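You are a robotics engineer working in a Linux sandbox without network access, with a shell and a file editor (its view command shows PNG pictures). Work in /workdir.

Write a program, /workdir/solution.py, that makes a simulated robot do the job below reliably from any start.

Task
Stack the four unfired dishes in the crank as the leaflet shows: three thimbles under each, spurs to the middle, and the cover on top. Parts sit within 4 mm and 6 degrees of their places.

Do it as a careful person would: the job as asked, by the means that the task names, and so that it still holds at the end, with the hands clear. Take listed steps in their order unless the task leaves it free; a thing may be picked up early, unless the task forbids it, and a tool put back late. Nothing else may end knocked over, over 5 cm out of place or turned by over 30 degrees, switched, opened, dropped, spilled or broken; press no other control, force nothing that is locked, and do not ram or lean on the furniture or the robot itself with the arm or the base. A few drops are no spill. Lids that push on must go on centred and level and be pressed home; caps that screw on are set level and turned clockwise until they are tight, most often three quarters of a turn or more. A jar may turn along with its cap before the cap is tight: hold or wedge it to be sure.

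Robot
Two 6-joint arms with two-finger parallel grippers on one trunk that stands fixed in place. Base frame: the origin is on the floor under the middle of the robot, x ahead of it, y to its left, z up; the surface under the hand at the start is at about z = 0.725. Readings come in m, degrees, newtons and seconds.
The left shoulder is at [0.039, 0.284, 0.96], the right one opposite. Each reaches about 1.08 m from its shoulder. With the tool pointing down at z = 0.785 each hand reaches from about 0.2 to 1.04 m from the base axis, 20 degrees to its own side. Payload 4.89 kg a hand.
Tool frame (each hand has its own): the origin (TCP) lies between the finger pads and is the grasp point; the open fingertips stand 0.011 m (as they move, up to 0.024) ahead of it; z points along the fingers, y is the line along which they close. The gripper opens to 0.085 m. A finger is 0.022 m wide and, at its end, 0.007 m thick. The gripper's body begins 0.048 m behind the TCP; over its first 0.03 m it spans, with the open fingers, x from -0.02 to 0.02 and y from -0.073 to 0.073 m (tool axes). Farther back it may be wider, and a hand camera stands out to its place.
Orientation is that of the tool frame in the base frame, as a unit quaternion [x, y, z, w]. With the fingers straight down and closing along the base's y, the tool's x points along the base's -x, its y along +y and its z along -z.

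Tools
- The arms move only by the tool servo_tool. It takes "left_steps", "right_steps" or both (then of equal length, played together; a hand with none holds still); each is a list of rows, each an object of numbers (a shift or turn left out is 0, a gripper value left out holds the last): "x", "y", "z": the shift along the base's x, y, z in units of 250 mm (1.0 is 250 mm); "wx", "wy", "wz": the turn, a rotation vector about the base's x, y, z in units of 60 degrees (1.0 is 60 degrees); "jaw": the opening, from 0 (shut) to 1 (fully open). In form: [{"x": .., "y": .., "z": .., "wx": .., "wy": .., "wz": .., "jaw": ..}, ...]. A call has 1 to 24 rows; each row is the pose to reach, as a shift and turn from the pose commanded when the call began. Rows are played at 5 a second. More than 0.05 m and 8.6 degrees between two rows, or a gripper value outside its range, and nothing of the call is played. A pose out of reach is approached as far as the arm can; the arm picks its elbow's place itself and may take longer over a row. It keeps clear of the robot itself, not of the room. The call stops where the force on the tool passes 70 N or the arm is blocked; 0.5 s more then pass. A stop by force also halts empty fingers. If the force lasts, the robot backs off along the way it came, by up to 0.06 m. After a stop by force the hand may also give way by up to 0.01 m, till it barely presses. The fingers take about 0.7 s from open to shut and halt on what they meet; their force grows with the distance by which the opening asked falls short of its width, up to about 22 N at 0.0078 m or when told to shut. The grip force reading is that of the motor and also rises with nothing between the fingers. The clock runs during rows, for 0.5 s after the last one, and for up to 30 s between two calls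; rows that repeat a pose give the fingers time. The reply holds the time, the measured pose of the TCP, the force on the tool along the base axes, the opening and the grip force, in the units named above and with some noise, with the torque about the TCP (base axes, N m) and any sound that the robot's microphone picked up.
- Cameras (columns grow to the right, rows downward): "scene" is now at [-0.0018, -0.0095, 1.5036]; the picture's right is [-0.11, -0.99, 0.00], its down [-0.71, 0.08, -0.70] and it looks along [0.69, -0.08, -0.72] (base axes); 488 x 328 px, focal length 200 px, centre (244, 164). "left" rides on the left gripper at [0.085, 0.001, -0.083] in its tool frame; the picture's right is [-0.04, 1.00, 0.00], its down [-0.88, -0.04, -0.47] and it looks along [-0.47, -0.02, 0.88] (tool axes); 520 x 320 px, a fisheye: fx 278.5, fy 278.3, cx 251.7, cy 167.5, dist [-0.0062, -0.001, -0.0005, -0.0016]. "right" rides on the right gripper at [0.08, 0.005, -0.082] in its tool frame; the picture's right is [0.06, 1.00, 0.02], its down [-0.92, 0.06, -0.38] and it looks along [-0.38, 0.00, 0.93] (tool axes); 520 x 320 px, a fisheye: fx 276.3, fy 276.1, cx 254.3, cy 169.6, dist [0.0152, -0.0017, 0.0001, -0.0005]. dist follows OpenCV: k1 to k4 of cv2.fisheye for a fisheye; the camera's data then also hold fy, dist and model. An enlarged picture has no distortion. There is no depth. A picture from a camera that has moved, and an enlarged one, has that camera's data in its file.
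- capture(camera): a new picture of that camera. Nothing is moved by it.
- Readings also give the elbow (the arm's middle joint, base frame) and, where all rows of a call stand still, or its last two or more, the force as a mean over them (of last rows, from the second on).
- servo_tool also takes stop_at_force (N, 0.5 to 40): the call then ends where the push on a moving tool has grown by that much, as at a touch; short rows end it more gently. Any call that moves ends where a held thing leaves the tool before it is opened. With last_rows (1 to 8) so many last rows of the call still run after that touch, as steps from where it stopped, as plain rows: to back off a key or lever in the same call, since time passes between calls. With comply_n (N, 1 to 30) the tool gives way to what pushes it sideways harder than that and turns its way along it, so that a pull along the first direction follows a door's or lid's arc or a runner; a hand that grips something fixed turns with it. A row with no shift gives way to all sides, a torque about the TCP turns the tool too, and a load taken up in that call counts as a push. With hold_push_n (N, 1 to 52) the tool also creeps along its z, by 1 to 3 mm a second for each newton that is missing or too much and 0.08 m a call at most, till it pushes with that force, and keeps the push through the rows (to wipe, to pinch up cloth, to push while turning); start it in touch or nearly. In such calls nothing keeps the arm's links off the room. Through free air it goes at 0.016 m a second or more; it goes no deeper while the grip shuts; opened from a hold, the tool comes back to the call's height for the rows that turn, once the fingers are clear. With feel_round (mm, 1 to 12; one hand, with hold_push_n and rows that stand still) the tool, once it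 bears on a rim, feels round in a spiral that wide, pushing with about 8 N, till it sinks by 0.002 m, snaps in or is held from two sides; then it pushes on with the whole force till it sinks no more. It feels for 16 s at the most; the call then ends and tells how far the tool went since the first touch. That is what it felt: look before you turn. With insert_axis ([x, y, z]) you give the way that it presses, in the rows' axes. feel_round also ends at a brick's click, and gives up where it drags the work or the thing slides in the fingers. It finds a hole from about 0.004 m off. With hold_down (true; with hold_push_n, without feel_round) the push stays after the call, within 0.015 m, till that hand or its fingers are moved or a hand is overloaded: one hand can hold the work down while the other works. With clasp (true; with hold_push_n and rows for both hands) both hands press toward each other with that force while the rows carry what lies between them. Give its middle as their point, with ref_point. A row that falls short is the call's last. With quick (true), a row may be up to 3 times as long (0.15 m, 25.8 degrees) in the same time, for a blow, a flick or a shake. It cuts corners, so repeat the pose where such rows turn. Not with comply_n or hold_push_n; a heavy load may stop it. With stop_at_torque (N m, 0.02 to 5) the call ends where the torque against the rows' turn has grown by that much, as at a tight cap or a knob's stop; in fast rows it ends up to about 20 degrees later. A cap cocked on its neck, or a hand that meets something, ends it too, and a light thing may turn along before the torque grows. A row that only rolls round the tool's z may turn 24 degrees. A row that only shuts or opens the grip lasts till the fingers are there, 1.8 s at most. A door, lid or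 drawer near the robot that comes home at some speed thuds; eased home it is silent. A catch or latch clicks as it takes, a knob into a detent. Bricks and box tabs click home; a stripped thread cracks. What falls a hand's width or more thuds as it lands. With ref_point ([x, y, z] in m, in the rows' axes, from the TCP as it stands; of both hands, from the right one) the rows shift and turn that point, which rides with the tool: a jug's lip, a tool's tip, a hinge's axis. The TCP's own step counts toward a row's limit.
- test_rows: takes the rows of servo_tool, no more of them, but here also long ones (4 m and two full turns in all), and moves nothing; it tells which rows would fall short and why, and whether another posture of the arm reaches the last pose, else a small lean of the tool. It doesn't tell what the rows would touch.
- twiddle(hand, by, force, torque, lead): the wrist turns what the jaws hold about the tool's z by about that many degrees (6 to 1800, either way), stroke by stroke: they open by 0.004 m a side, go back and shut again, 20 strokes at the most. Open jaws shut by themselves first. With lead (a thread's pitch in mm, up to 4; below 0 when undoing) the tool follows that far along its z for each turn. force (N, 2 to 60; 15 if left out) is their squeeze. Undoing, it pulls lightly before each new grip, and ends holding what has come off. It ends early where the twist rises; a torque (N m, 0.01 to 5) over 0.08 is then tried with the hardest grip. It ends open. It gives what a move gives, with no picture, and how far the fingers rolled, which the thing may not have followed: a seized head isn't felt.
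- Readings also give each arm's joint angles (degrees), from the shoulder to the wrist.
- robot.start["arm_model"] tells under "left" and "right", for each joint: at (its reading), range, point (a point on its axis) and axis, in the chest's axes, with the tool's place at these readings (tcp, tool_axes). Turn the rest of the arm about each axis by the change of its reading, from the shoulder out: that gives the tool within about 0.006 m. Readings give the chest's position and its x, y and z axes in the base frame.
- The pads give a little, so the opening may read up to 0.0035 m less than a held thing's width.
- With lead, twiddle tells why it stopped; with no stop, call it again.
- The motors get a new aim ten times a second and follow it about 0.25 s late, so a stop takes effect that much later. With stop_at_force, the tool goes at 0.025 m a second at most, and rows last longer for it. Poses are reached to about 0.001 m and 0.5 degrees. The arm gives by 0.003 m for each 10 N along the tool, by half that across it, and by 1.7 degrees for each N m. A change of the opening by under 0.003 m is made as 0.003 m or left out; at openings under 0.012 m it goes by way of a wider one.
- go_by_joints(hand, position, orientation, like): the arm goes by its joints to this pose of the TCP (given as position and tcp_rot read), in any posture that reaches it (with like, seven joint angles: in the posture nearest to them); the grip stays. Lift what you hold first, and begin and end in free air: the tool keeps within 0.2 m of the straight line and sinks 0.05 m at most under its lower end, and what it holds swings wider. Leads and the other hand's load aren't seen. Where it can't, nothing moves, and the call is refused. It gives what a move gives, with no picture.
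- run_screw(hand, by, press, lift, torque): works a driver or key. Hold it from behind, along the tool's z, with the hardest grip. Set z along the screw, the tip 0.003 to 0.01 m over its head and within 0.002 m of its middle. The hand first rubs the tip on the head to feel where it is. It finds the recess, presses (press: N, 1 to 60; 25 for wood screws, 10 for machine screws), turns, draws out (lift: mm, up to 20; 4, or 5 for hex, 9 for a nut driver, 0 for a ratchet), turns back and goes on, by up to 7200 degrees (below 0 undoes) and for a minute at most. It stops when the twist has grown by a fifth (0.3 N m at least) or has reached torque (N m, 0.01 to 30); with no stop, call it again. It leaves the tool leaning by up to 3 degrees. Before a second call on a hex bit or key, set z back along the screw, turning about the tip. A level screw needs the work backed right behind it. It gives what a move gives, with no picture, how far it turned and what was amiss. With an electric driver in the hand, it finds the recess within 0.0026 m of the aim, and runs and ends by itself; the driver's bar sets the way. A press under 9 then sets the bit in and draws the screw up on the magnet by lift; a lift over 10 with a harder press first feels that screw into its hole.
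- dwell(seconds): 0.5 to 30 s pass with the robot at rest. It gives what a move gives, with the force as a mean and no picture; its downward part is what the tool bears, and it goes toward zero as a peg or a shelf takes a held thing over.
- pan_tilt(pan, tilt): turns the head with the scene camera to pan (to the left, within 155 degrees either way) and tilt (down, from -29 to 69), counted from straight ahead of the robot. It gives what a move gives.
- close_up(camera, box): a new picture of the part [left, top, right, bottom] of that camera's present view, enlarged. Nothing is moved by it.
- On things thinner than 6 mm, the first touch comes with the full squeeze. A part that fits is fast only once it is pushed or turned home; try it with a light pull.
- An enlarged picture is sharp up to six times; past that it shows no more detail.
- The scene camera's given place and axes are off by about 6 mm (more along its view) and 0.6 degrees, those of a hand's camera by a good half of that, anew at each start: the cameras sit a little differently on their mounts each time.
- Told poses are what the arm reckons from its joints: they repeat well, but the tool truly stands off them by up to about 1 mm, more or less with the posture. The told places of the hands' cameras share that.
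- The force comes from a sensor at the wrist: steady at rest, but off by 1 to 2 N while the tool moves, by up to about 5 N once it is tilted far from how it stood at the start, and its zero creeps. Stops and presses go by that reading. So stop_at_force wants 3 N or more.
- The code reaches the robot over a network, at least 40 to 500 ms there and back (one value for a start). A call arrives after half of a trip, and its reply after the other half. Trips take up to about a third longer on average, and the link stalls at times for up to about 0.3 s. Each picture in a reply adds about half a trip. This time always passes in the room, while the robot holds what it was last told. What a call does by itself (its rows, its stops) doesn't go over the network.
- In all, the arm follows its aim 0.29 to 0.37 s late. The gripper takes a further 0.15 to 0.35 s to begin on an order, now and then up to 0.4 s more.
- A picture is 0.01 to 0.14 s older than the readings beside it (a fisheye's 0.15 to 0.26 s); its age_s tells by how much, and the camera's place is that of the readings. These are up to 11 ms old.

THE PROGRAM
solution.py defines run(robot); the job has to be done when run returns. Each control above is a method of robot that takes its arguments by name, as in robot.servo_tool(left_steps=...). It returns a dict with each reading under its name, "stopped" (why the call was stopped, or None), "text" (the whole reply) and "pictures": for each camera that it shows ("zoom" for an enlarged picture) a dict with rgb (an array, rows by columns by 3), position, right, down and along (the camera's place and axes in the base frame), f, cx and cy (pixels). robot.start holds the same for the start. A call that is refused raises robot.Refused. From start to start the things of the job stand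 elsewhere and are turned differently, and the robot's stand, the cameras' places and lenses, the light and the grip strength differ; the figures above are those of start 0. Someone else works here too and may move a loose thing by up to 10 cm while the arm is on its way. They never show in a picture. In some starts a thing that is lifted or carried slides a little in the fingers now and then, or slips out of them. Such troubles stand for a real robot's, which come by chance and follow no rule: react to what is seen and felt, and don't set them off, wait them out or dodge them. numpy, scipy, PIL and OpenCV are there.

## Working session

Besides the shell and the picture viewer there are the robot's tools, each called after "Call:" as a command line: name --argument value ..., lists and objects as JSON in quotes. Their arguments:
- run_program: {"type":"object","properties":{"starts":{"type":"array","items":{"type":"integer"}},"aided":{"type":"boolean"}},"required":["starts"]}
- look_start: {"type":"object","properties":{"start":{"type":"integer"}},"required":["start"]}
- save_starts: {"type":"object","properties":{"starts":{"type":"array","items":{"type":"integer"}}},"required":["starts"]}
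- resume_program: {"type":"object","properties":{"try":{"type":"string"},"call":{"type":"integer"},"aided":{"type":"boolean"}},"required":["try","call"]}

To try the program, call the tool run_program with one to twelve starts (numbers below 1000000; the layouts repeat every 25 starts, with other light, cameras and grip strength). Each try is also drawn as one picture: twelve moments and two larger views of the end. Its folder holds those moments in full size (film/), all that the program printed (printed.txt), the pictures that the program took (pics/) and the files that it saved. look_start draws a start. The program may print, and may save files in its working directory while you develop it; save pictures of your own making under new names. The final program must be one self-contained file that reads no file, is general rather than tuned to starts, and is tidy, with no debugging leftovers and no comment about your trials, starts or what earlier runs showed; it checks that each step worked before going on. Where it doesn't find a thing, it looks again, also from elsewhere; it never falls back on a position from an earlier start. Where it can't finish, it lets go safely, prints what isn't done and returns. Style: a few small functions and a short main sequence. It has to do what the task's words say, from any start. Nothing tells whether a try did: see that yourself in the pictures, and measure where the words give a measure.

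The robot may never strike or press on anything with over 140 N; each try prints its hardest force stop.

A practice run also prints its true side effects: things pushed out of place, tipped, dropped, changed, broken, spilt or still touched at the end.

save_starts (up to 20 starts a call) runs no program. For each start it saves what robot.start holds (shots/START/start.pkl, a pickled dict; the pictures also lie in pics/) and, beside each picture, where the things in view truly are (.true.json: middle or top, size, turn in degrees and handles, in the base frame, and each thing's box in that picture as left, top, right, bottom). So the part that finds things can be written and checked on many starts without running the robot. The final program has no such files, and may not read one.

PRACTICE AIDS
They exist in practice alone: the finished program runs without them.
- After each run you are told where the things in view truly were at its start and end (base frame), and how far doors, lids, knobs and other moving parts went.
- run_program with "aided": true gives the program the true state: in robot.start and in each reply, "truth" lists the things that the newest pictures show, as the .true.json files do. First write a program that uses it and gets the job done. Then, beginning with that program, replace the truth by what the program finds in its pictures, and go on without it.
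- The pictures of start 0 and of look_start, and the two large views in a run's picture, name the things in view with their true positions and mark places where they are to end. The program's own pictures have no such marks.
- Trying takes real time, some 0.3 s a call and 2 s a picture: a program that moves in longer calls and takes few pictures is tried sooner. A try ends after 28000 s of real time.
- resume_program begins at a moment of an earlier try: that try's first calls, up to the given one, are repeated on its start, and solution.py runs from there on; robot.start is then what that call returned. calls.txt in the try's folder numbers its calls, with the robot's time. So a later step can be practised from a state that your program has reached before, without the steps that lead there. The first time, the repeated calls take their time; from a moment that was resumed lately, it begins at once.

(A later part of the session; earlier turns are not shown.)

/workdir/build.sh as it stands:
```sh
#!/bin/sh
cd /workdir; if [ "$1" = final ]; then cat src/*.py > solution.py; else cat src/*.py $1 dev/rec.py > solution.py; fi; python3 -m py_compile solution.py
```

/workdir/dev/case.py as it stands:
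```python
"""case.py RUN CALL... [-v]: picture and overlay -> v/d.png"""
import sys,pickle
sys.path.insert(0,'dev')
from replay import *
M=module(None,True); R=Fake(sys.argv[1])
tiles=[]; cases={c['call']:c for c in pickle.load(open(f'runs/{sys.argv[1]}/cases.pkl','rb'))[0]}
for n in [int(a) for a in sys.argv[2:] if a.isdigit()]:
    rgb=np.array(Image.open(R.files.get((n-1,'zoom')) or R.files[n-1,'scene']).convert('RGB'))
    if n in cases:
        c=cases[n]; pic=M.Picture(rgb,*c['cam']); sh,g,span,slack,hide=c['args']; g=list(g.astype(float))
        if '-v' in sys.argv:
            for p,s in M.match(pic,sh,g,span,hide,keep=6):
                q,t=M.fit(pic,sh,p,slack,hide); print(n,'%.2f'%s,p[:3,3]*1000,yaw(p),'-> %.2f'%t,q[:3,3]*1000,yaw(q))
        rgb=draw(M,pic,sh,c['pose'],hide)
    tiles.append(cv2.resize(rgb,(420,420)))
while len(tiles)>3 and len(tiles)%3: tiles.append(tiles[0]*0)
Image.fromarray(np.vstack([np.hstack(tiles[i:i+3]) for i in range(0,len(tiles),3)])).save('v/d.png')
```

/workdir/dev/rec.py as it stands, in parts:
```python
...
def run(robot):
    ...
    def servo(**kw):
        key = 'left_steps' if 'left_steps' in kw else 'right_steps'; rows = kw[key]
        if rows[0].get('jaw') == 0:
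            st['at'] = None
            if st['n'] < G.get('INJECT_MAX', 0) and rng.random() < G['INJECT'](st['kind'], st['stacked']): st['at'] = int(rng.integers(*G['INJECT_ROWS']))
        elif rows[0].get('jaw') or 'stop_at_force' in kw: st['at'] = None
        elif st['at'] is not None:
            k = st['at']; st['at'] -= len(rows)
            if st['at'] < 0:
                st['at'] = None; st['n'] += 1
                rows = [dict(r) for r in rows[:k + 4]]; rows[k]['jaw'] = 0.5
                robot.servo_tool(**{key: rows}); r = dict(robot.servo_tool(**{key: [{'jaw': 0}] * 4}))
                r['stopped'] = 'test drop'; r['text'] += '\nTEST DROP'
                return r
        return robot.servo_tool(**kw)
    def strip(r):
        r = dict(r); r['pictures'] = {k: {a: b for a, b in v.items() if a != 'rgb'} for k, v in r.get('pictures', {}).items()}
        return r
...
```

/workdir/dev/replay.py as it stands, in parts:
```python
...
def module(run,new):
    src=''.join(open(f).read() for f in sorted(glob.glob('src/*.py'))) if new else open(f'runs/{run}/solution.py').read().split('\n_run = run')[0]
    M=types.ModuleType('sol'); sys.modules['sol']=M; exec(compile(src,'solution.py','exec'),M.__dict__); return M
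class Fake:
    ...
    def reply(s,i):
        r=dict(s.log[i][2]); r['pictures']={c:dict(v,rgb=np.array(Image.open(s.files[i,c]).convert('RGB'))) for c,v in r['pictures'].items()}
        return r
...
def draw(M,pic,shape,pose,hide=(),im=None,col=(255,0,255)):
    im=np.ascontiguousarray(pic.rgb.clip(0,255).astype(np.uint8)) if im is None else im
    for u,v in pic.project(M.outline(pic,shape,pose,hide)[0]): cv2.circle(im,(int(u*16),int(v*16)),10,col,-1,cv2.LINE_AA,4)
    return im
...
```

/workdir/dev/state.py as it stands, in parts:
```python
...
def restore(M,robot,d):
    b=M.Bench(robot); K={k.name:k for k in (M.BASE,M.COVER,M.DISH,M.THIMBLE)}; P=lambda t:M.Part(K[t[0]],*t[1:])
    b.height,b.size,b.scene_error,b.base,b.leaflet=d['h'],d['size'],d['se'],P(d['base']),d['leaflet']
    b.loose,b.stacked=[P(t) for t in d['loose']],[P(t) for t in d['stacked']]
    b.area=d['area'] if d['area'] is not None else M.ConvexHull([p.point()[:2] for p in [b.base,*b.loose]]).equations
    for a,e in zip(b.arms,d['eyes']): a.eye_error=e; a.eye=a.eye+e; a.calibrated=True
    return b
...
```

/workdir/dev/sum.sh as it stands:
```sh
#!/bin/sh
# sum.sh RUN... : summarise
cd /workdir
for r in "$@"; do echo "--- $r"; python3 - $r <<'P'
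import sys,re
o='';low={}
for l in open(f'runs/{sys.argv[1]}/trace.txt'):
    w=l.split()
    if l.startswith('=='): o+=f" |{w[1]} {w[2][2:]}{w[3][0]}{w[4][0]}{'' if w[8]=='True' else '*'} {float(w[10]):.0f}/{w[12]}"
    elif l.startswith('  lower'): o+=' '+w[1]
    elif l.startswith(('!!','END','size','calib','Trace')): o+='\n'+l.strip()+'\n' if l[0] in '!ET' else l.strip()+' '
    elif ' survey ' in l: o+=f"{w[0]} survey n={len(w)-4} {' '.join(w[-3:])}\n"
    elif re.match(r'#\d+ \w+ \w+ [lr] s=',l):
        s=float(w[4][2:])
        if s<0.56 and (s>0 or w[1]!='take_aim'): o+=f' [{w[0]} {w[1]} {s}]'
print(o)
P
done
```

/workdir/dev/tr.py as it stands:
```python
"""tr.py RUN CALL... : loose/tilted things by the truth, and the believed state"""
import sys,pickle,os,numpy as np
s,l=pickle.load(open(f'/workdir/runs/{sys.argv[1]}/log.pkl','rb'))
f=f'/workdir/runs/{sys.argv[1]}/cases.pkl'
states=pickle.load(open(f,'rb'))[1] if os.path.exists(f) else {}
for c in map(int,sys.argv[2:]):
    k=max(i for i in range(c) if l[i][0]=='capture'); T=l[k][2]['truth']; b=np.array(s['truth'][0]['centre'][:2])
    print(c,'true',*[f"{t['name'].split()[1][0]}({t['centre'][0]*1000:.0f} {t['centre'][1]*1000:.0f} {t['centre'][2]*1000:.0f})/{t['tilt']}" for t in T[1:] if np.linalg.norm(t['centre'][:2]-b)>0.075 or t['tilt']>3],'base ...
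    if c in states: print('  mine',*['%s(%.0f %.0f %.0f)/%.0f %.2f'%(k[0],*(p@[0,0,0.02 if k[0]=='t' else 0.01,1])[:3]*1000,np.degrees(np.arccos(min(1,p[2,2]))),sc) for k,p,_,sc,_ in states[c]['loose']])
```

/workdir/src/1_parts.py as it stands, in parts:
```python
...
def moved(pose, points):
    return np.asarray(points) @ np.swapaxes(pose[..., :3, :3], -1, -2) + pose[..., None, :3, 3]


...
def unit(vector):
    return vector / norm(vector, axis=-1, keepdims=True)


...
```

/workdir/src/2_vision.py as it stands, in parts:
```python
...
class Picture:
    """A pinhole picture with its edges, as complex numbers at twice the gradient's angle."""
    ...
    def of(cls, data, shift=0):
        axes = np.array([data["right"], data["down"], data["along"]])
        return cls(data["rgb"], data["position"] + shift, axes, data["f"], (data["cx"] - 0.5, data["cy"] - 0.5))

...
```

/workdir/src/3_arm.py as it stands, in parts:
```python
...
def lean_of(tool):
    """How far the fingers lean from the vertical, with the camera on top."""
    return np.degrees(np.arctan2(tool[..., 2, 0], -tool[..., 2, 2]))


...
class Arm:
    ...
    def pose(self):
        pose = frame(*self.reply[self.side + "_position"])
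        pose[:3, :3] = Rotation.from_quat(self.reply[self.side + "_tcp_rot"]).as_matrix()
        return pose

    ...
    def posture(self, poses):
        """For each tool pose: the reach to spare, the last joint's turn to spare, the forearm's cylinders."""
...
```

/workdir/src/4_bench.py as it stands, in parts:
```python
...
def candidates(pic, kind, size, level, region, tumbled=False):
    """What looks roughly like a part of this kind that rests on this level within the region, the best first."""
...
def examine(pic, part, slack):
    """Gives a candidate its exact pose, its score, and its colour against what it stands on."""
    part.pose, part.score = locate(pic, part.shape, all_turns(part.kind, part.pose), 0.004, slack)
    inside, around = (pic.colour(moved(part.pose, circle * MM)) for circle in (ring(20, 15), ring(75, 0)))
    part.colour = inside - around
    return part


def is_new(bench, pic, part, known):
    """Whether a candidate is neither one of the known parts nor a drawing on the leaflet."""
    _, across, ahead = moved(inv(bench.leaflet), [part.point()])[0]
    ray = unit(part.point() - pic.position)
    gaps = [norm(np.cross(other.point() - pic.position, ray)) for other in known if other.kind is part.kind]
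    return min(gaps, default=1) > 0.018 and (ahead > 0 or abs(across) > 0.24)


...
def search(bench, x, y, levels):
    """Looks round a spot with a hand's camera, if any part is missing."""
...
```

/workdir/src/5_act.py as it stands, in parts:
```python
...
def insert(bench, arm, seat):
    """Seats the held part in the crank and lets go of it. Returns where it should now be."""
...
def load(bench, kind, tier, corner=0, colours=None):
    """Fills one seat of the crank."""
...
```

Call:
run_program --starts '[5]' --aided true

```text
start 5: the program ran to its end; ended at 85 s after 260 calls; force stops 0; side effects: none; picture: runs/024_start5/film.png
truly, at the start (base frame, m): crank base middle [0.817, 0.135, 0.732], turned -82.0 degrees; kiln thimble middle [0.709, 0.305, 0.741], turned 166.0 degrees; kiln thimble middle [0.611, 0.287, 0.741], turned 17.0 degrees; kiln thimble middle [0.744, 0.337, 0.741], turned -169.0 degrees; unfired dish middle [0.862, -0.019, 0.731], turned -65.0 degrees; kiln thimble middle [0.811, -0.273, 0.741], turned -50.0 degrees; kiln thimble middle [0.77, 0.243, 0.741], turned 168.0 degrees; kiln thimble middle [0.62, -0.106, 0.741], turned -61.0 degrees; unfired dish middle [0.689, 0.515, 0.731], turned 143.0 degrees; kiln thimble middle [0.728, 0.377, 0.741], turned -29.0 degrees; kiln thimble middle [0.94, 0.103, 0.741], turned 43.0 degrees; kiln thimble middle [0.621, -0.006, 0.741], turned -80.0 degrees; unfired dish middle [0.835, -0.17, 0.731], turned 141.0 degrees; kiln thimble middle [0.695, -0.011, 0.741], turned -90.0 degrees; kiln thimble middle [0.644, 0.398, 0.741], turned -138.0 degrees; kiln thimble middle [0.713, -0.258, 0.741], turned 40.0 degrees
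truly, at the end (base frame, m): crank base middle [0.817, 0.135, 0.732], turned -82.0 degrees; kiln thimble middle [0.709, 0.305, 0.741], turned 166.0 degrees; kiln thimble middle [0.611, 0.287, 0.741], turned 17.0 degrees; kiln thimble middle [0.744, 0.337, 0.741], turned -169.0 degrees; unfired dish middle [0.862, -0.019, 0.731], turned -65.0 degrees; kiln thimble middle [0.811, -0.273, 0.741], turned -50.0 degrees; kiln thimble middle [0.77, 0.243, 0.741], turned 168.0 degrees; kiln thimble middle [0.62, -0.106, 0.741], turned -61.0 degrees; unfired dish middle [0.689, 0.515, 0.731], turned 143.0 degrees; kiln thimble middle [0.728, 0.377, 0.741], turned -29.0 degrees; kiln thimble middle [0.94, 0.103, 0.741], turned 43.0 degrees; kiln thimble middle [0.621, -0.006, 0.741], turned -80.0 degrees; unfired dish middle [0.835, -0.17, 0.731], turned 141.0 degrees; kiln thimble middle [0.695, -0.011, 0.741], turned -90.0 degrees; kiln thimble middle [0.644, 0.398, 0.741], turned -138.0 degrees; kiln thimble middle [0.713, -0.258, 0.741], turned 40.0 degrees
```

```bash
cd /workdir; ./build.sh final; python3 - <<'P'
import pickle,numpy as np
s,o=pickle.load(open('runs/024_start5/tests.pkl','rb'))
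print(o[1][3].keys())
for side,poses,tw,r in o[:7]: print(side,round(tw),poses[-1][:3,3].round(2),r['text'][:600] if isinstance(r,dict) else r);print()
P
```

```text
dict_keys(['stopped', 'text', 'right hand would fall short'])
left 333 [0.73 0.56 0.79] every row is in reach

right 149 [ 0.64 -0.11  0.96] right hand would fall short: row 18, 19, 20, 21, 22, 23, 24 (row 18: joint 3 at its end (1 is at the shoulder); short by 0.002 m and 3.0 degrees; another posture of the arm reaches the last pose)

left 193 [ 0.75 -0.23  0.94] left hand would fall short: row 3, 4, 5, 6, 7, 8, 9, 10, 11, 12, 13, 14, 15, 16, 17, 18, 19, 20, 21, 22, 23, 24 (row 3: the arm would meet the other arm; short by 0.042 m and 1.0 degrees; no clear posture reaches the last pose from here)

right 164 [ 0.65 -0.42  0.83] right hand would fall short: row 24 (row 24: joint 3 at its end (1 is at the shoulder); short by 0.003 m and 7.0 degrees; no clear posture reaches the last pose from here; it does with the tool turned by [15.0, 26.0, 0.0] degrees about the base axes)

left 99 [0.56 0.09 0.8 ] left hand would fall short: row 9, 10, 11, 12, 13, 14, 15, 16, 17, 18, 19, 20, 21, 22, 23, 24 (row 9: the arm would meet the other arm; short by 0.0 m and 7.0 degrees; no clear posture reaches the last pose from here; it does with the tool turned by [-10.0, 6.0, -10.0] degrees about the base axes)

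right 343 [0.84 0.01 0.87] right hand would fall short: row 4, 5, 6, 7, 8, 9, 10, 11, 12, 13, 14, 15, 16, 17, 18, 19, 20, 21, 22, 23, 24 (row 4: joint 6 at its end (1 is at the shoulder); short by 0.004 m and 21.0 degrees; no clear posture reaches the last pose from here)

left 104 [0.93 0.37 0.89] left hand would fall short: row 9, 10, 11, 12, 13, 14, 15, 16, 17, 18, 19, 20, 21, 22, 23, 24 (row 9: joint 3 at its end (1 is at the shoulder); short by 0.002 m and 6.0 degrees; no clear posture reaches the last pose from here)
```

```bash
cd /workdir; cat > dev/selfc.py <<'P'
import pickle,numpy as np,re,sys,types,collections
sys.path.insert(0,'dev')
from replay import *
M=module(None,True)
s,o=pickle.load(open(sys.argv[1],'rb'))
R=types.SimpleNamespace(start=s); arms={k:M.Arm(R,k) for k in('left','right')}
def feat(a,poses):
    x, z = poses[:, :3, 0], poses[:, :3, 2]
    centre = poses[:, :3, 3] - a.hand * z
    bearing = np.radians(a.bearing(centre))
    out = np.c_[np.cos(bearing), np.sin(bearing), 0 * bearing]
    across = np.cross([0, 0, 1], out)
    reach,turn,limb=a.posture(poses)
    cam=M.moved(poses,[[0.075,0,-0.09]])[:,0]
    w,e=limb[:,2,:3],limb[:,5,:3]; d=M.unit(e-w)
    def dist(p): t=((p-w)*d).sum(1).clip(0,0.4); return np.linalg.norm(p-w-t[:,None]*d,axis=1)*1000
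    side=np.min([dist(M.moved(poses,[[0,k*0.06,-0.06]])[:,0]) for k in (-1,1)],0)
    return np.c_[reach*1000,turn,np.degrees(np.arcsin((z*across).sum(1)))*a.sign,dist(cam),side,dist(poses[:,:3,3]),a.sign*np.degrees(bearing),M.lean_of(poses)]
if __name__=='__main__':
    why=collections.defaultdict(list); ok=[]
    for side,poses,tw,r in o:
        if isinstance(r,str): print(r); continue
        m=re.search(r'\(row (\d+): ([^;]*);',r['text']); f=feat(arms[side],poses)
        k=int(m[1])-1 if m else 24
        ok+=list(f[3:k])
        if m and k>3: why[m[2]].append((side[0],round(tw),f[k]))
    ok=np.array(ok); print(len(ok),ok.min(0),ok.max(0))
    for k,v in why.items():
        F=np.array([x[2] for x in v]); print(k,len(v),F.min(0),F.max(0))
        if 'body' in k or 'joint 5' in k or 'joint 4' in k or 'joint 2' in k:
            for x in sorted(v,key=lambda x:x[2][2]): print('   ',*x)
    print('ok smallest cam',np.sort(ok[:,3])[:30])
P
python3 dev/selfc.py runs/024_start5/tests.pkl
```

```text
2956 [-12.7  -3.3 -87.   18.5  73.5  70.3 -54.7 -60. ] [598.4 174.9  78.2 332.8 333.3 388.9  63.2 110. ]
joint 3 at its end (1 is at the shoulder) 74 [-34.1  10.9 -79.2  42.8  61.9  52.7 -53.8 -60. ] [ -8.  174.9  66.9 292.4 317.6 386.2  27.6 110. ]
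the arm would meet the other arm 9 [ 27.9  22.7  -1.2  40.1  83.2 141.3 -36.2 -45. ] [276.5 168.8  75.5 247.5 220.  296.4 -23.6  99. ]
joint 4, 6 at its end (1 is at the shoulder) 2 [401.9  -3.2 -78.3  84.6  82.7 161.7  -8.7  88. ] [441.8  12.1  42.5 278.5 307.1 371.4  60.7  93.5]
    r 49 [401.9  12.1 -78.3 278.5 307.1 371.4  60.7  93.5]
    l 23 [441.8  -3.2  42.5  84.6  82.7 161.7  -8.7  88. ]
joint 6 at its end (1 is at the shoulder) 36 [ 48.3  -4.4 -75.4 117.4  87.  164.  -53.9  88. ] [414.7   8.5  65.6 316.4 323.6 384.2  31.3  93.5]
joint 4 at its end (1 is at the shoulder) 3 [385.8  -1.8 -75.7 265.5 278.3 351.1  16.   88. ] [510.5   8.8 -57.6 277.2 302.1 368.8  61.3  93.5]
    l 313 [385.8   8.8 -75.7 277.2 302.1 368.8  61.3  93.5]
    r 38 [439.4  -0.7 -65.1 274.7 292.  361.2  43.5  88. ]
    r 31 [510.5  -1.8 -57.6 265.5 278.3 351.1  16.   88. ]
the arm would meet the robot's body 24 [ -4.7  -2.6  49.2   9.6  64.   69.4 -55.5  60.5] [487.5 157.6  71.  164.2  94.3 175.9  11.8 110. ]
    l 112 [ -4.7 157.6  49.2  34.4  69.6  69.4  11.  104.5]
    r 332 [460.1  -2.6  49.7 100.5  85.7 166.2  11.8  88. ]
    l 38 [319.6  -1.9  57.6 120.4  87.3 166.6   0.3  88. ]
    r 268 [157.  139.6  57.8  49.6  80.6 124.1 -36.1 110. ]
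    r 305 [178.4  42.8  59.  155.5  91.8 175.9 -54.9  66. ]
    l 61 [331.2  67.1  59.3 128.5  93.9 175.4 -13.2  60.5]
    l 65 [236.3  69.8  59.6 125.2  94.3 174.8   3.5  60.5]
    r 303 [195.5  48.1  60.9 149.2  88.1 172.7  -1.   66. ]
    r 306 [108.2  32.6  61.3 164.2  92.  172.2   5.2  71.5]
    r 320 [374.4   9.2  61.7 105.6  79.9 160.3  -9.4  82.5]
    l 54 [407.6  53.5  62.4 143.1  85.6 170.4 -10.5  66. ]
    r 303 [383.1  59.2  63.7 136.6  83.9 168.4 -12.4  66. ]
    l 56 [438.3  62.4  64.3 131.9  83.6 167.6 -16.3  66. ]
    l 60 [361.   65.7  64.7 129.3  83.5 166.9  -2.2  66. ]
    r 290 [ 23.8  69.2  65.2 125.1  83.8 166.3 -34.3  66. ]
    r 296 [313.6  71.3  65.4 122.7  84.2 166.  -40.6  66. ]
    r 321 [487.5  12.   65.8 108.2  77.  157.   -9.   82.5]
    r 295 [419.7  90.9  65.9  99.   94.3 165.3  -5.6  66. ]
    r 289 [171.   79.5  65.9 112.9  87.1 165.2 -55.5  66. ]
    l 67 [322.7  79.7  65.9 112.8  87.1 165.3 -11.   66. ]
    r 284 [117.1  88.8  66.  101.6  92.7 165.2 -52.4  66. ]
    r 312 [176.7  -0.5  66.  150.6  92.3 163.9 -17.   88. ]
    r 278 [ 49.6 126.8  70.9   9.6  64.  107.5 -29.3 104.5]
    l 78 [149.4 126.4  71.   31.4  71.3 126.2  -4.5 104.5]
the arm can't take that pose from this posture 4 [ 22.8  50.7 -85.8 282.1 316.1 375.5   7.3  93.5] [282.7 131.4 -84.9 291.5 325.7 388.8  43.1  93.5]
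the arm is stretched 1 [-80.7  31.  -84.1 313.8 323.4 382.6  36.1  93.5] [-80.7  31.  -84.1 313.8 323.4 382.6  36.1  93.5]
ok smallest cam [18.5 33.5 34.  36.6 36.6 37.6 38.8 39.  41.3 41.5 41.9 43.8 46.  46.5 47.3 50.6 52.8 54.  54.5 55.6 57.3 58.6 58.8 58.8 60.3 60.5 60.7 61.7 63.2 64.1]
```

```bash
cd /workdir; awk '/^#108/,/^  #119/' runs/023_start5/trace.txt | cut -c1-230; awk '/^#178/,/^== #197/' runs/023_start5/trace.txt | cut -c1-230; python3 dev/tr.py 023_start5 108 141 174 | grep true | grep -o 't([0-9 -]*)/[1-9][0-9]*'; python3 dev/case.py 023_start5 112 114 145 147 180 185
```

```text
#108 survey None b0.77 d0.93 c0.88 d0.87 d0.85 t0.84 t0.82 t0.81 t0.80 t0.80 t0.80 t0.79 d0.78 t0.77 t0.74 t0.72 t0.79
  #109 t=328.8 l [508.7 515.9 980.1] F [0.2, 0.2, 0.7] w 0.0852 
  #110 t=334.6 l [816.8 240.8 923.3] F [0.1, 0.3, -0.3] w 0.0852 
  #111 t=336.7 l [839.2 233.6 811. ] F [-0.2, 0.2, -0.5] w 0.0852 
#112 look_at thimble l s=0.72 [798.7 220.1 733.2] 152.3 d [-0.2 -2.4  0.2] [ 1.1  0.5 -0.7]
== #112 n=1 thimble left cost 127.1 final False rel 180.0 lean 3 head 171.0->150.0 goal [747.  -12.5 731.5] 150.0
  #113 t=346.5 l [822.2 216.8 799.7] F [0.6, 0.3, 0.2] w 0.036 
#114 pick thimble l s=0.71 [799.2 220.  732.1] 146.0 d [ 0.5 -0.1 -1.1] [ 0.2 -0.2 -0.3]
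  #115 t=350.2 l [821.7 215.1 759.1] F [0.4, 0.5, 0.4] w 0.036 
  #116 t=352.5 l [823.1 214.8 767.7] F [0.3, -0.1, 15.4] w 0.0 
!! #116 MISHAP the fingers did not close on the thimble
  #117 t=353.9 l [821.9 215.1 785.1] F [0.4, 0.1, -0.1] w 0.0 stopped in row 4 (left hand): the held thing left the tool; the commanded pose is now the measured one
!! #117 MISHAP the left hand did not get there: stopped in row 4 (left hand): the held thing left the tool; the commanded pose is now the measured one
  #118 t=359.8 l [558.3 464.3 979.8] F [0.9, -0.2, 0.1] w 0.0 
  #119 t=363.9 l [330.  679.8 980. ] F [0.7, 0.3, 0.1] w 0.0 
#178 look_at thimble l s=0.70 [797.2 218.4 733.6] 154.2 d [-0.5 -2.9  0.6] [ 1.   0.5 -0.2]
== #178 n=1 thimble left cost 126.6 final False rel 180.0 lean 3 head 171.6->150.0 goal [687.  -92.5 731.5] 150.0
  #179 t=601.4 l [820.1 214.4 800.8] F [0.3, 0.1, 0.2] w 0.0364 
#180 pick thimble l s=0.69 [797.7 218.7 731.7] 140.3 d [ 0.5  0.3 -2. ] [ 0.7 -0.3 -0.4]
  #181 t=605.1 l [821.  214.8 757.8] F [0.7, -0.1, 0.2] w 0.0364 
  #182 t=607.7 l [821.5 214.9 758.2] F [1.4, 0.7, 1.8] w 0.0228 
  #183 t=610.0 l [819.7 214.2 807.6] F [0.4, 0.4, -0.8] w 0.0228 
  #184 t=614.7 l [ 708.2 -103.5  778.6] F [0.3, 0.1, -0.1] w 0.0228 
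#185 check_hold thimble l s=0.62 [688.  -92.4 752.1] 150.8 d [0.4 0.  0.7] [ 0.3  0.5 -0.1]
  #186 t=617.7 l [ 707.  -103.4  764. ] F [0.5, -0.3, -0.1] w 0.0228 
  #187 t=620.3 l [ 706.9 -103.3  758.6] F [0.3, 0.1, 0.5] w 0.0228 stopped in row 8 (left hand): TOUCH
  lower 0.5 F [0.3, 0.1, 0.5] w 0.0228
  #188 t=622.6 l [ 706.9 -103.3  758.5] F [0.2, 0.1, 0.3] w 0.0364 
  #189 t=624.9 l [ 706.8 -103.6  808.5] F [0.6, 0.0, -0.3] w 0.0364 
  #190 t=630.8 l [534.7 254.3 979.4] F [0.8, -0.4, 0.2] w 0.0364 
  #191 t=636.1 l [329.9 679.9 980. ] F [0.5, -0.2, 0.1] w 0.0364 
  #192 t=641.9 r [ 396.3 -564.1  980.4] F [-0.4, 0.1, -0.5] w 0.0848 
  #193 t=647.6 r [ 465.7 -443.3  980. ] F [-0.3, -0.1, 0.0] w 0.0848 
  #194 t=653.3 r [ 557.8 -284.2  980.7] F [0.4, 0.8, -0.1] w 0.0848 
  #195 t=659.0 r [671.5 -86.9 875. ] F [-0.4, 0.2, 0.6] w 0.0848 
  #196 t=661.0 r [672.  -87.  796.3] F [-0.3, 0.5, 0.6] w 0.0848 
#197 look_at thimble r s=0.68 [682.8 -99.5 734.6] 116.5 d [-4.  -7.3  2.6] [2.3 0.  0.9]
== #197 n=1 thimble right cost 24.3 final False rel 0.0 lean -35 head -27.7->-60.0 goal [660.   40.  719.1] -60.0
t(818 211 734)/92
t(818 210 734)/92
t(817 209 734)/92
```

View /workdir/v/d.png

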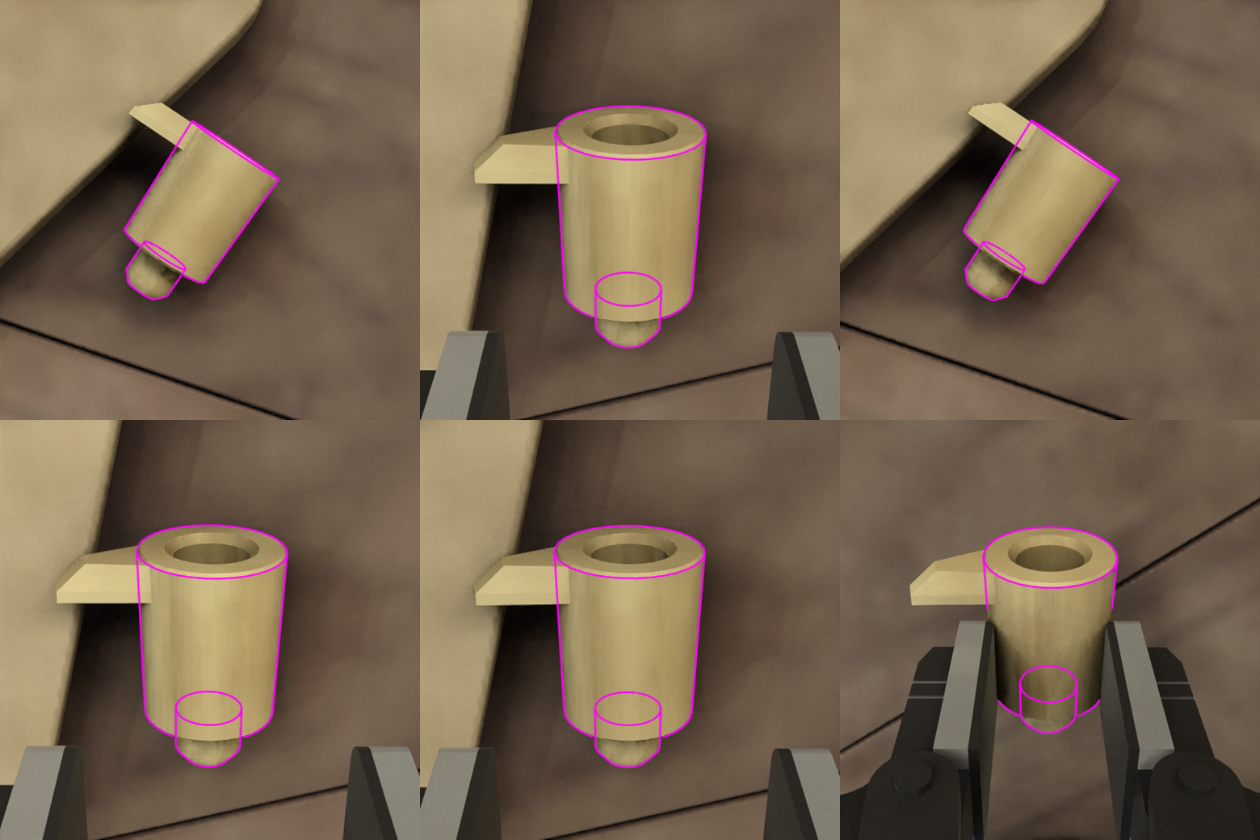

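```bash
cd /workdir; dev/sum.sh 023_start9 023_start11 | cut -c1-420 | grep -v '^$'; grep -n -B8 "TEST DROP" runs/023_start9/trace.txt | tail -10 | cut -c1-200;  python3 dev/tr.py 023_start9 591
```

```text
--- 023_start9
size 1.0182 height 0.7229 calib (True, [-2.7, -0.4, 0.4]) (True, [4.0, -1.2, 0.3]) #41 survey n=17 t0.71 t0.67 t0.66
 |#46 0tl 169/25 0.3 |#68 1tr -11/35 1.1 |#90 2tr -34/25 1.0 |#117 3dl -30/25 -0.2 |#142 4tl 101/25 0.9 |#166 5tl -11/25 0.7 |#188 6tl -169/25
!! #194 MISHAP the left hand did not get there: test drop
 [#201 look_at 0.38] [#203 look_at 0.37] [#205 look_at 0.43]#221 survey n=11 t0.74 t0.72 t1.00
 |#225 6tl* 0/-36 [#227 pick 0.54] -0.2 |#241 6tl -146/25 0.6 |#263 7dl -60/25
!! #269 MISHAP the left hand did not get there: test drop
 [#281 look_at 0.52] [#283 look_at 0.52]#296 survey n=10 t0.72 t0.72 t0.68
 |#300 7dl -60/25
!! #306 MISHAP the left hand did not get there: test drop
#324 survey n=10 t0.73 t0.72 t0.69
 |#327 7dl -60/25
!! #333 MISHAP the left hand did not get there: test drop
 [#343 look_at 0.1]#356 survey n=10 t0.74 t0.72 t0.69
 [#359 look_at 0.21]
!! #359 MISHAP the dish is not where it was
 [#369 look_at 0.16]#382 survey n=10 t0.72 t0.68 d0.67
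 [#385 look_at 0.22]
!! #385 MISHAP the dish is not where it was
 [#406 look_at 0.23]#430 survey n=9 t0.74 t0.72 t0.69
!! #430 MISHAP the next part is not to be seen, or no hand can get at it
#469 survey n=9 t0.73 t0.72 t0.70
!! #469 MISHAP the next part is not to be seen, or no hand can get at it
#508 survey n=9 t0.73 t0.73 t0.69
!! #508 MISHAP the next part is not to be seen, or no hand can get at it
#547 survey n=9 t0.73 t0.72 t0.69
!! #547 MISHAP the next part is not to be seen, or no hand can get at it
#586 survey n=9 t0.73 t0.71 t0.70
!! #586 MISHAP the next part is not to be seen, or no hand can get at it
!! #586 MISHAP a dish could not be stacked
--- 023_start11
size 0.9978 height 0.7309 calib (True, [-2.5, -1.3, 7.4]) (True, [-1.3, 0.8, 2.6]) #51 survey n=17 t0.74 t0.72 t0.69
 |#54 0tr -34/25 0.3 |#77 1tl 34/25 -0.2 |#98 2tl -11/25 -0.2 |#123 3dr 30/25 -0.2 |#150 4tr -169/25 0.5 |#171 5tr -169/25
!! #176 MISHAP the right hand did not get there: stopped in row 6 (right hand): the held thing left the tool; the commanded pose is now the measured one
 [#188 look_at 0.23] [#190 look_at 0.37] [#192 look_at 0.33]#210 survey n=12 t0.76 t0.74 t0.70
 |#213 5tr 146/25 0.4 |#237 6tl 34/25
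!! #243 MISHAP the left hand did not get there: test drop
#266 survey n=11 t0.75 t0.74 t0.69
 |#270 6tl* 0/-22 0.0 |#286 6tr -34/25 0.2 |#309 7dr -0/25
!! #314 MISHAP the right hand did not get there: test drop
#339 survey n=10 d0.77 t0.74 t0.72
 |#344 7dl 15/25
!! #349 MISHAP the left hand did not get there: test drop
#372 survey n=10 d0.77 t0.75 t0.72
 |#378 7dr -0/25 -0.0 |#403 8tr -169/25 0.9 |#424 9tr -169/25
!! #429 MISHAP the right hand did not get there: test drop
 [#436 look_at 0.21] [#443 look_at 0.28] [#448 look_at 0.18] [#453 look_at 0.2] [#455 look_at 0.36]#473 survey n=8 c0.78 d0.77 t0.73
 |#476 9tr* 180/64 0.3 |#489 9tl 34/25 0.2 |#514 10tr 34/25 1.1 |#541 11dl 60/25 0.3 |#572 12tr 169/25 1.2 |#595 13tl 34/25 0.6 |#614 14tl 11/25 0.3 |#643 15dr 45/25 0.7 |#668 16cr -15/25
!! #674 MISHAP the right hand did not get there: stopped in row 4 (right hand): the held thing left the tool; the commanded pose is now the measured one
#697 survey n=1 None b0.83 c0.76
 |#700 16cr -75/25 2.2
--
289-  #326 t=1005.4 l [854.7 -73.3 822.5] F [0.8, -1.4, -1.0] w 0.0852 
290-#327 look_at dish l s=0.99 [866.  -98.5 723.4] -1.3 d [2.2 0.  0.5] [-0.   0.4 -0.1]
291-== #327 n=7 dish left cost 16.9 final True rel -60.0 lean 25 head -61.2->-54.1 goal [895.1  62.3 773.7] 5.9
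292-  #328 t=1009.0 l [ 823.  -114.7  798.8] F [0.4, -1.2, -0.7] w 0.0177 
293-#329 pick dish l s=0.97 [866.4 -98.2 723. ] -1.5 d [ 0.4  0.3 -0.4] [ 0.1 -0.2 -0.2]
294-  #330 t=1012.3 l [ 822.8 -114.4  758. ] F [0.6, -1.2, -1.0] w 0.0177 
295-  #331 t=1014.5 l [ 822.7 -114.4  758.2] F [0.3, -1.4, -1.1] w 0.006 
296-  #332 t=1016.7 l [ 823.8 -114.2  808.1] F [1.0, -1.6, -2.9] w 0.006 
297:  #333 t=1021.8 l [826.7  52.9 868.2] F [0.5, -1.9, -1.3] w 0.0 TEST DROPTraceback (most recent call last):
  File "/workdir/dev/tr.py", line 7, in <module>
    k=max(i for i in range(c) if l[i][0]=='capture'); T=l[k][2]['truth']; b=np.array(s['truth'][0]['centre'][:2])
  File "/workdir/dev/tr.py", line 7, in <genexpr>
    k=max(i for i in range(c) if l[i][0]=='capture'); T=l[k][2]['truth']; b=np.array(s['truth'][0]['centre'][:2])
                                 ~^^^
IndexError: list index out of range
```

```bash
cd /workdir; python3 dev/tr.py 023_start9 356 382; python3 - <<'P'
import sys
sys.path.insert(0,'dev')
from replay import *
R=Fake('023_start9')
print([(i+1,k.get('camera')) for i,(n,k,r) in enumerate(R.log) if 333<i<432 and n=='close_up' and k['camera']!='scene'])
P
python3 dev/case.py 023_start9 341 343 359 385 406 412
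```

```text
356 true t(706 -292 745)/0 t(662 -134 745)/0 t(782 247 745)/0 t(669 -367 745)/0 d(865 -13 769)/60 t(1000 -116 745)/0 d(872 -352 735)/0 t(680 257 745)/0 base [0.898 0.047]
  mine d(884 235 733)/0 0.89 c(711 10 733)/0 0.89 d(866 -352 733)/0 0.77 t(658 -363 743)/0 0.77 d(870 -14 761)/42 0.76 t(695 -287 743)/0 0.75 t(789 249 743)/0 0.75 t(992 -122 743)/0 0.74 t(676 256 743)/0 0.72 t(657 -138 743)/0 0.69
382 true t(706 -292 745)/0 t(662 -134 745)/0 t(782 247 745)/0 t(669 -367 745)/0 d(865 -13 769)/60 t(1000 -116 745)/0 d(872 -352 735)/0 t(680 257 745)/0 base [0.898 0.047]
  mine d(884 235 733)/0 0.89 c(711 10 733)/0 0.88 d(866 -351 733)/0 0.78 t(658 -363 743)/0 0.76 t(789 249 743)/0 0.74 t(992 -122 743)/0 0.74 t(695 -287 743)/0 0.73 t(675 256 743)/0 0.72 t(657 -137 743)/0 0.68 d(870 -14 761)/42 0.67
[(338, 'left'), (343, 'right'), (359, 'left'), (364, 'left'), (369, 'right'), (385, 'left'), (390, 'left'), (406, 'right'), (411, 'left'), (416, 'right'), (421, 'left'), (423, 'left'), (427, 'right'), (430, 'left')]Traceback (most recent call last):
  File "/workdir/dev/case.py", line 8, in <module>
    rgb=np.array(Image.open(R.files.get((n-1,'zoom')) or R.files[n-1,'scene']).convert('RGB'))
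                                                         ~~~~~~~^^^^^^^^^^^^^
KeyError: (340, 'scene')
```

```bash
cd /workdir; python3 dev/case.py 023_start9 338 343 359 411 416 427
```

```text
(no output)
```

View /workdir/v/d.png

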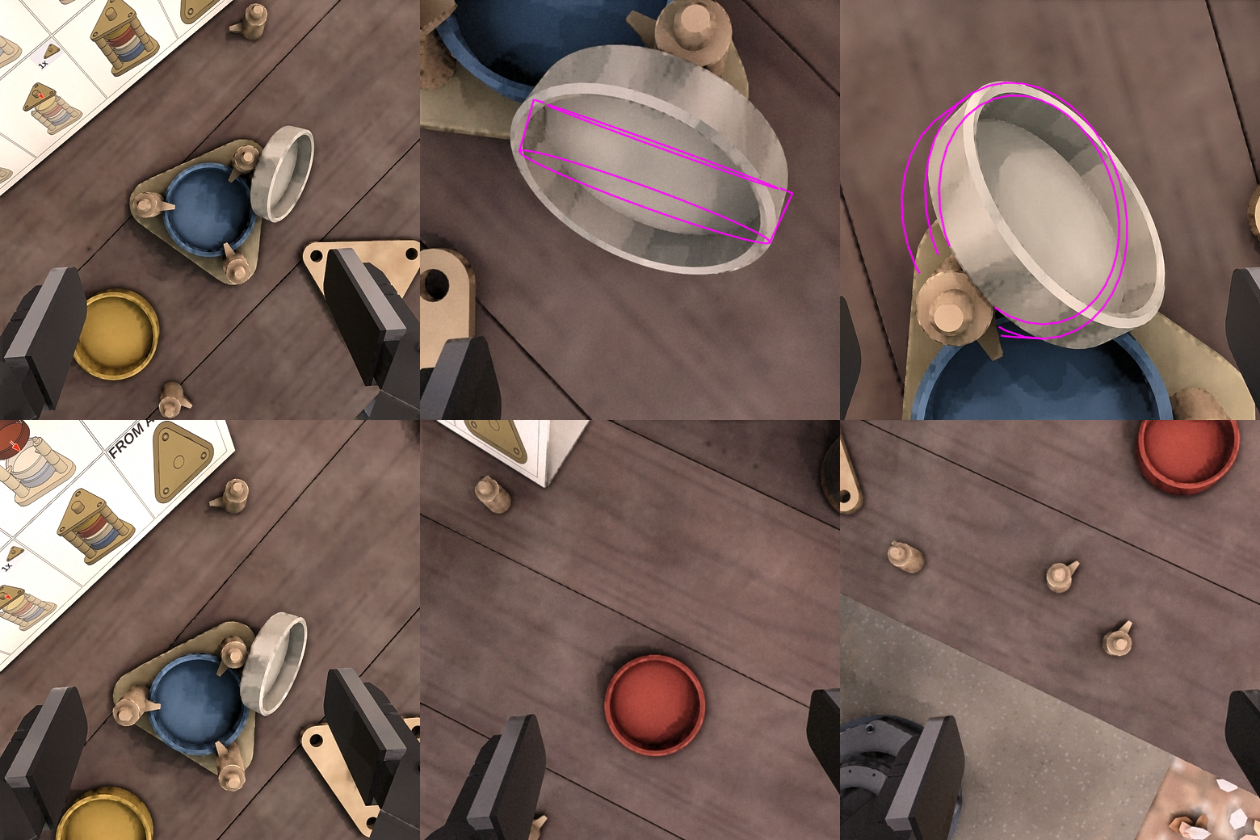

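```bash
cd /workdir; cat > dev/sv3.py <<'P'
"""sv3.py RUN STATECALL KIND CALL... : recognise in hand pictures"""
import sys,pickle
sys.path.insert(0,'dev')
from state import *
M=module(None,True); run=sys.argv[1]; R=Fake(run)
st=pickle.load(open(f'runs/{run}/cases.pkl','rb'))[1][int(sys.argv[2])]
b=restore(M,R,st); kind=getattr(M,sys.argv[3].upper()); tiles=[]
for call in map(int,sys.argv[4:]):
    side=R.log[call-1][1]['camera']; arm=b.arms[side=='right']
    arm.reply=[r for n,k,r in R.log[:call] if n=='servo_tool'][-1]
    pic=M.Picture.of(R.reply(call-1)['pictures']['zoom'],arm.pose[:3,:3]@arm.eye_error)
    spot=b.base.pose[:2,3]; t=time.time()
    rough=M.candidates(pic,kind,b.size,b.height,(spot-0.18,spot+0.18),True); im=None
    print(call,pic.rgb.shape,pic.f,time.time()-t)
    for i,p in enumerate(rough[:10]):
        a=p.pose.copy(); M.examine(pic,p,M.FREE)
        print(i,a[:3,3]*1000,a[:3,2]*100,'->',p.pose[:3,3]*1000,p.pose[:3,2]*100,'%.2f'%p.score,M.is_new(b,pic,p,b.stacked))
        im=draw(M,pic,p.shape,p.pose,im=im)
    tiles.append(cv2.resize(im,(640,640)))
Image.fromarray(np.hstack(tiles)).save('v/d.png')
P
python3 dev/sv3.py 023_start9 356 dish 338 411; grep -E "^#(343|359) " runs/023_start9/trace.txt
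```

```text
338 (520, 520, 3) 443.8 3.552631139755249
0 [858.4 -15.2 768.6] [91.9 38.1 10.5] -> [861.7 -15.2 767.5] [91.3 39.3 10.5] 0.41 True
1 [889.8 227.1 737.1] [-30.9   0.   95.1] -> [889.6 227.9 736.3] [-27.5   2.2  96.1] 0.44 True
2 [869.7 -13.  757.1] [-72.7 -15.5  66.9] -> [869.5 -14.  760.6] [-77.5 -20.5  59.8] 0.44 True
3 [889.8 229.4 727.7] [-10.5   0.   99.5] -> [887.8 229.4 729.1] [-11.4  -4.5  99.2] 0.48 True
4 [710.9  30.1 767.9] [36.6 90.7 20.8] -> [707.8  28.  767. ] [39.1 89.6 21. ] 0.28 True
5 [840.2 -22.  768.6] [91.9 38.1 10.5] -> [838.6 -23.4 766.9] [91.7 38.2 11.7] 0.60 True
6 [740.4  21.1 767.9] [36.6 90.7 20.8] -> [741.9  16.3 767.4] [35.4 91.4 19.7] 0.29 True
7 [1071.2  -95.7  764.9] [-80.9 -42.5  40.7] -> [1074.9 -100.   765.4] [-81.6 -40.1  41.5] 0.41 False
8 [720.   25.6 768.6] [60.5 78.9 10.5] -> [723.6  22.5 770.4] [61.2 78.6  9. ] 0.33 True
9 [1048.6 -118.4  762.7] [66.3 55.7 50. ] -> [1047. -118.  763.] [66.9 55.9 49. ] 0.47 False
411 (520, 520, 3) 443.2 3.4231672286987305
0 [877.1 233.4 741.6] [  7.1 -40.1  91.4] -> [881.  237.6 742.9] [  8.1 -37.7  92.3] 0.70 True
1 [877.1 233.4 737.1] [  3.2 -30.7  95.1] -> [880.5 232.9 737.1] [  4.5 -30.7  95.1] 0.62 True
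2 [869.9 -10.6 757.1] [-67.9 -30.2  66.9] -> [874.3  -9.6 757.8] [-69.3 -28.6  66.2] 0.33 True
3 [731.1 -10.6 767.9] [60.2 77.1 20.8] -> [735.6  -9.8 767.2] [62.  76.1 19.1] 0.21 True
4 [742.5  16.7 768.6] [49.7 86.1 10.5] -> [746.3  13.3 768.4] [51.3 85.2  9.9] 0.33 True
5 [744.8  16.7 757.1] [-37.2 -64.4  66.9] -> [743.9  16.3 757.2] [-37.2 -66.6  64.6] 0.27 True
6 [753.9 -22.  767.9] [48.9 84.7 20.8] -> [753.5 -23.  768.9] [49.3 84.8 19.5] 0.24 True
7 [851.7 -17.5 767.9] [91.9 33.5 20.8] -> [855.4 -16.  767.7] [92.6 31.9 20. ] 0.36 True
8 [874.4 -10.6 749.9] [-56.8 -15.2  80.9] -> [877.7 -10.  749.5] [-56.8 -16.1  80.7] 0.36 True
9 [767.5 -28.8 768.6] [60.5 78.9 10.5] -> [765.9 -28.3 770.3] [61.  78.7  9.1] 0.29 True
#343 look_at dish r s=0.10 [858.3 -18.5 761.4] -163.2 d [19.7  4.9 -5.5] [-0.1 -0.6 -0.2]
#359 look_at dish l s=0.21 [882.9 -15.5 740.3] 2.2 d [  5.8  -1.8 -12.8] [-1.2  0.   0.8]
```

```bash
cd /workdir; cat v/log/019* v/log/02* runs/023*/trace.txt | grep -E '^#[0-9]+ \w+ \w+ [lr] s=' | awk '{print $2,$3,substr($5,3)}' | python3 -c "
import sys,collections,numpy as np
d=collections.defaultdict(list)
for l in sys.stdin: a,b,s=l.split(); d[a,b].append(float(s))
for k,v in sorted(d.items()): v=np.array(v); print(k,len(v),np.histogram(v,[0,.01,.3,.4,.45,.5,.55,.6,.65,.7,.8,1.01])[0])
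"; python3 dev/case.py 023_start6 102; cp v/d.png v/a.png; python3 dev/case.py 023_start9 281 283; python3 -c "
from PIL import Image
import numpy as np
Image.fromarray(np.hstack([np.array(Image.open(f)) for f in ('v/a.png','v/d.png')])).save('v/d.png')"
```

```text
('check_hold', 'cover') 18 [ 0  0  0  0  0  0  0  0  0  0 18]
('check_hold', 'dish') 88 [ 0  0  0  0  0  0  0  0  0  7 81]
('check_hold', 'thimble') 346 [  1   0   0   0   0   0   7  16  33 206  83]
('find_base', 'base') 60 [ 0  0  0  0  0  0  0  0  0  0 60]
('inspect', 'cover') 7 [0 0 0 0 0 0 0 0 0 0 7]
('inspect', 'dish') 42 [ 0  0  0  0  0  0  0  0  0  0 42]
('inspect', 'thimble') 405 [  0   0   0   0   0   0   1  12  63 272  57]
('look_at', 'cover') 9 [0 1 0 0 0 0 0 0 0 0 8]
('look_at', 'dish') 62 [ 0  9  0  0  0  2  0  0  0  0 51]
('look_at', 'thimble') 267 [  0  14   8   1   0   1   1   7  14  38 183]
('pick', 'cover') 8 [0 0 0 0 0 0 0 0 0 0 8]
('pick', 'dish') 50 [ 0  0  0  0  0  0  0  0  0  0 50]
('pick', 'thimble') 219 [  0  18   0   0   0   3   3   2  10  56 127]
('take_aim', 'base') 46 [ 0  0  0  0  0  0  0  0  0  0 46]
('take_aim', 'thimble') 276 [ 46   3   0   0   0   1   9  15  43 134  25]
```

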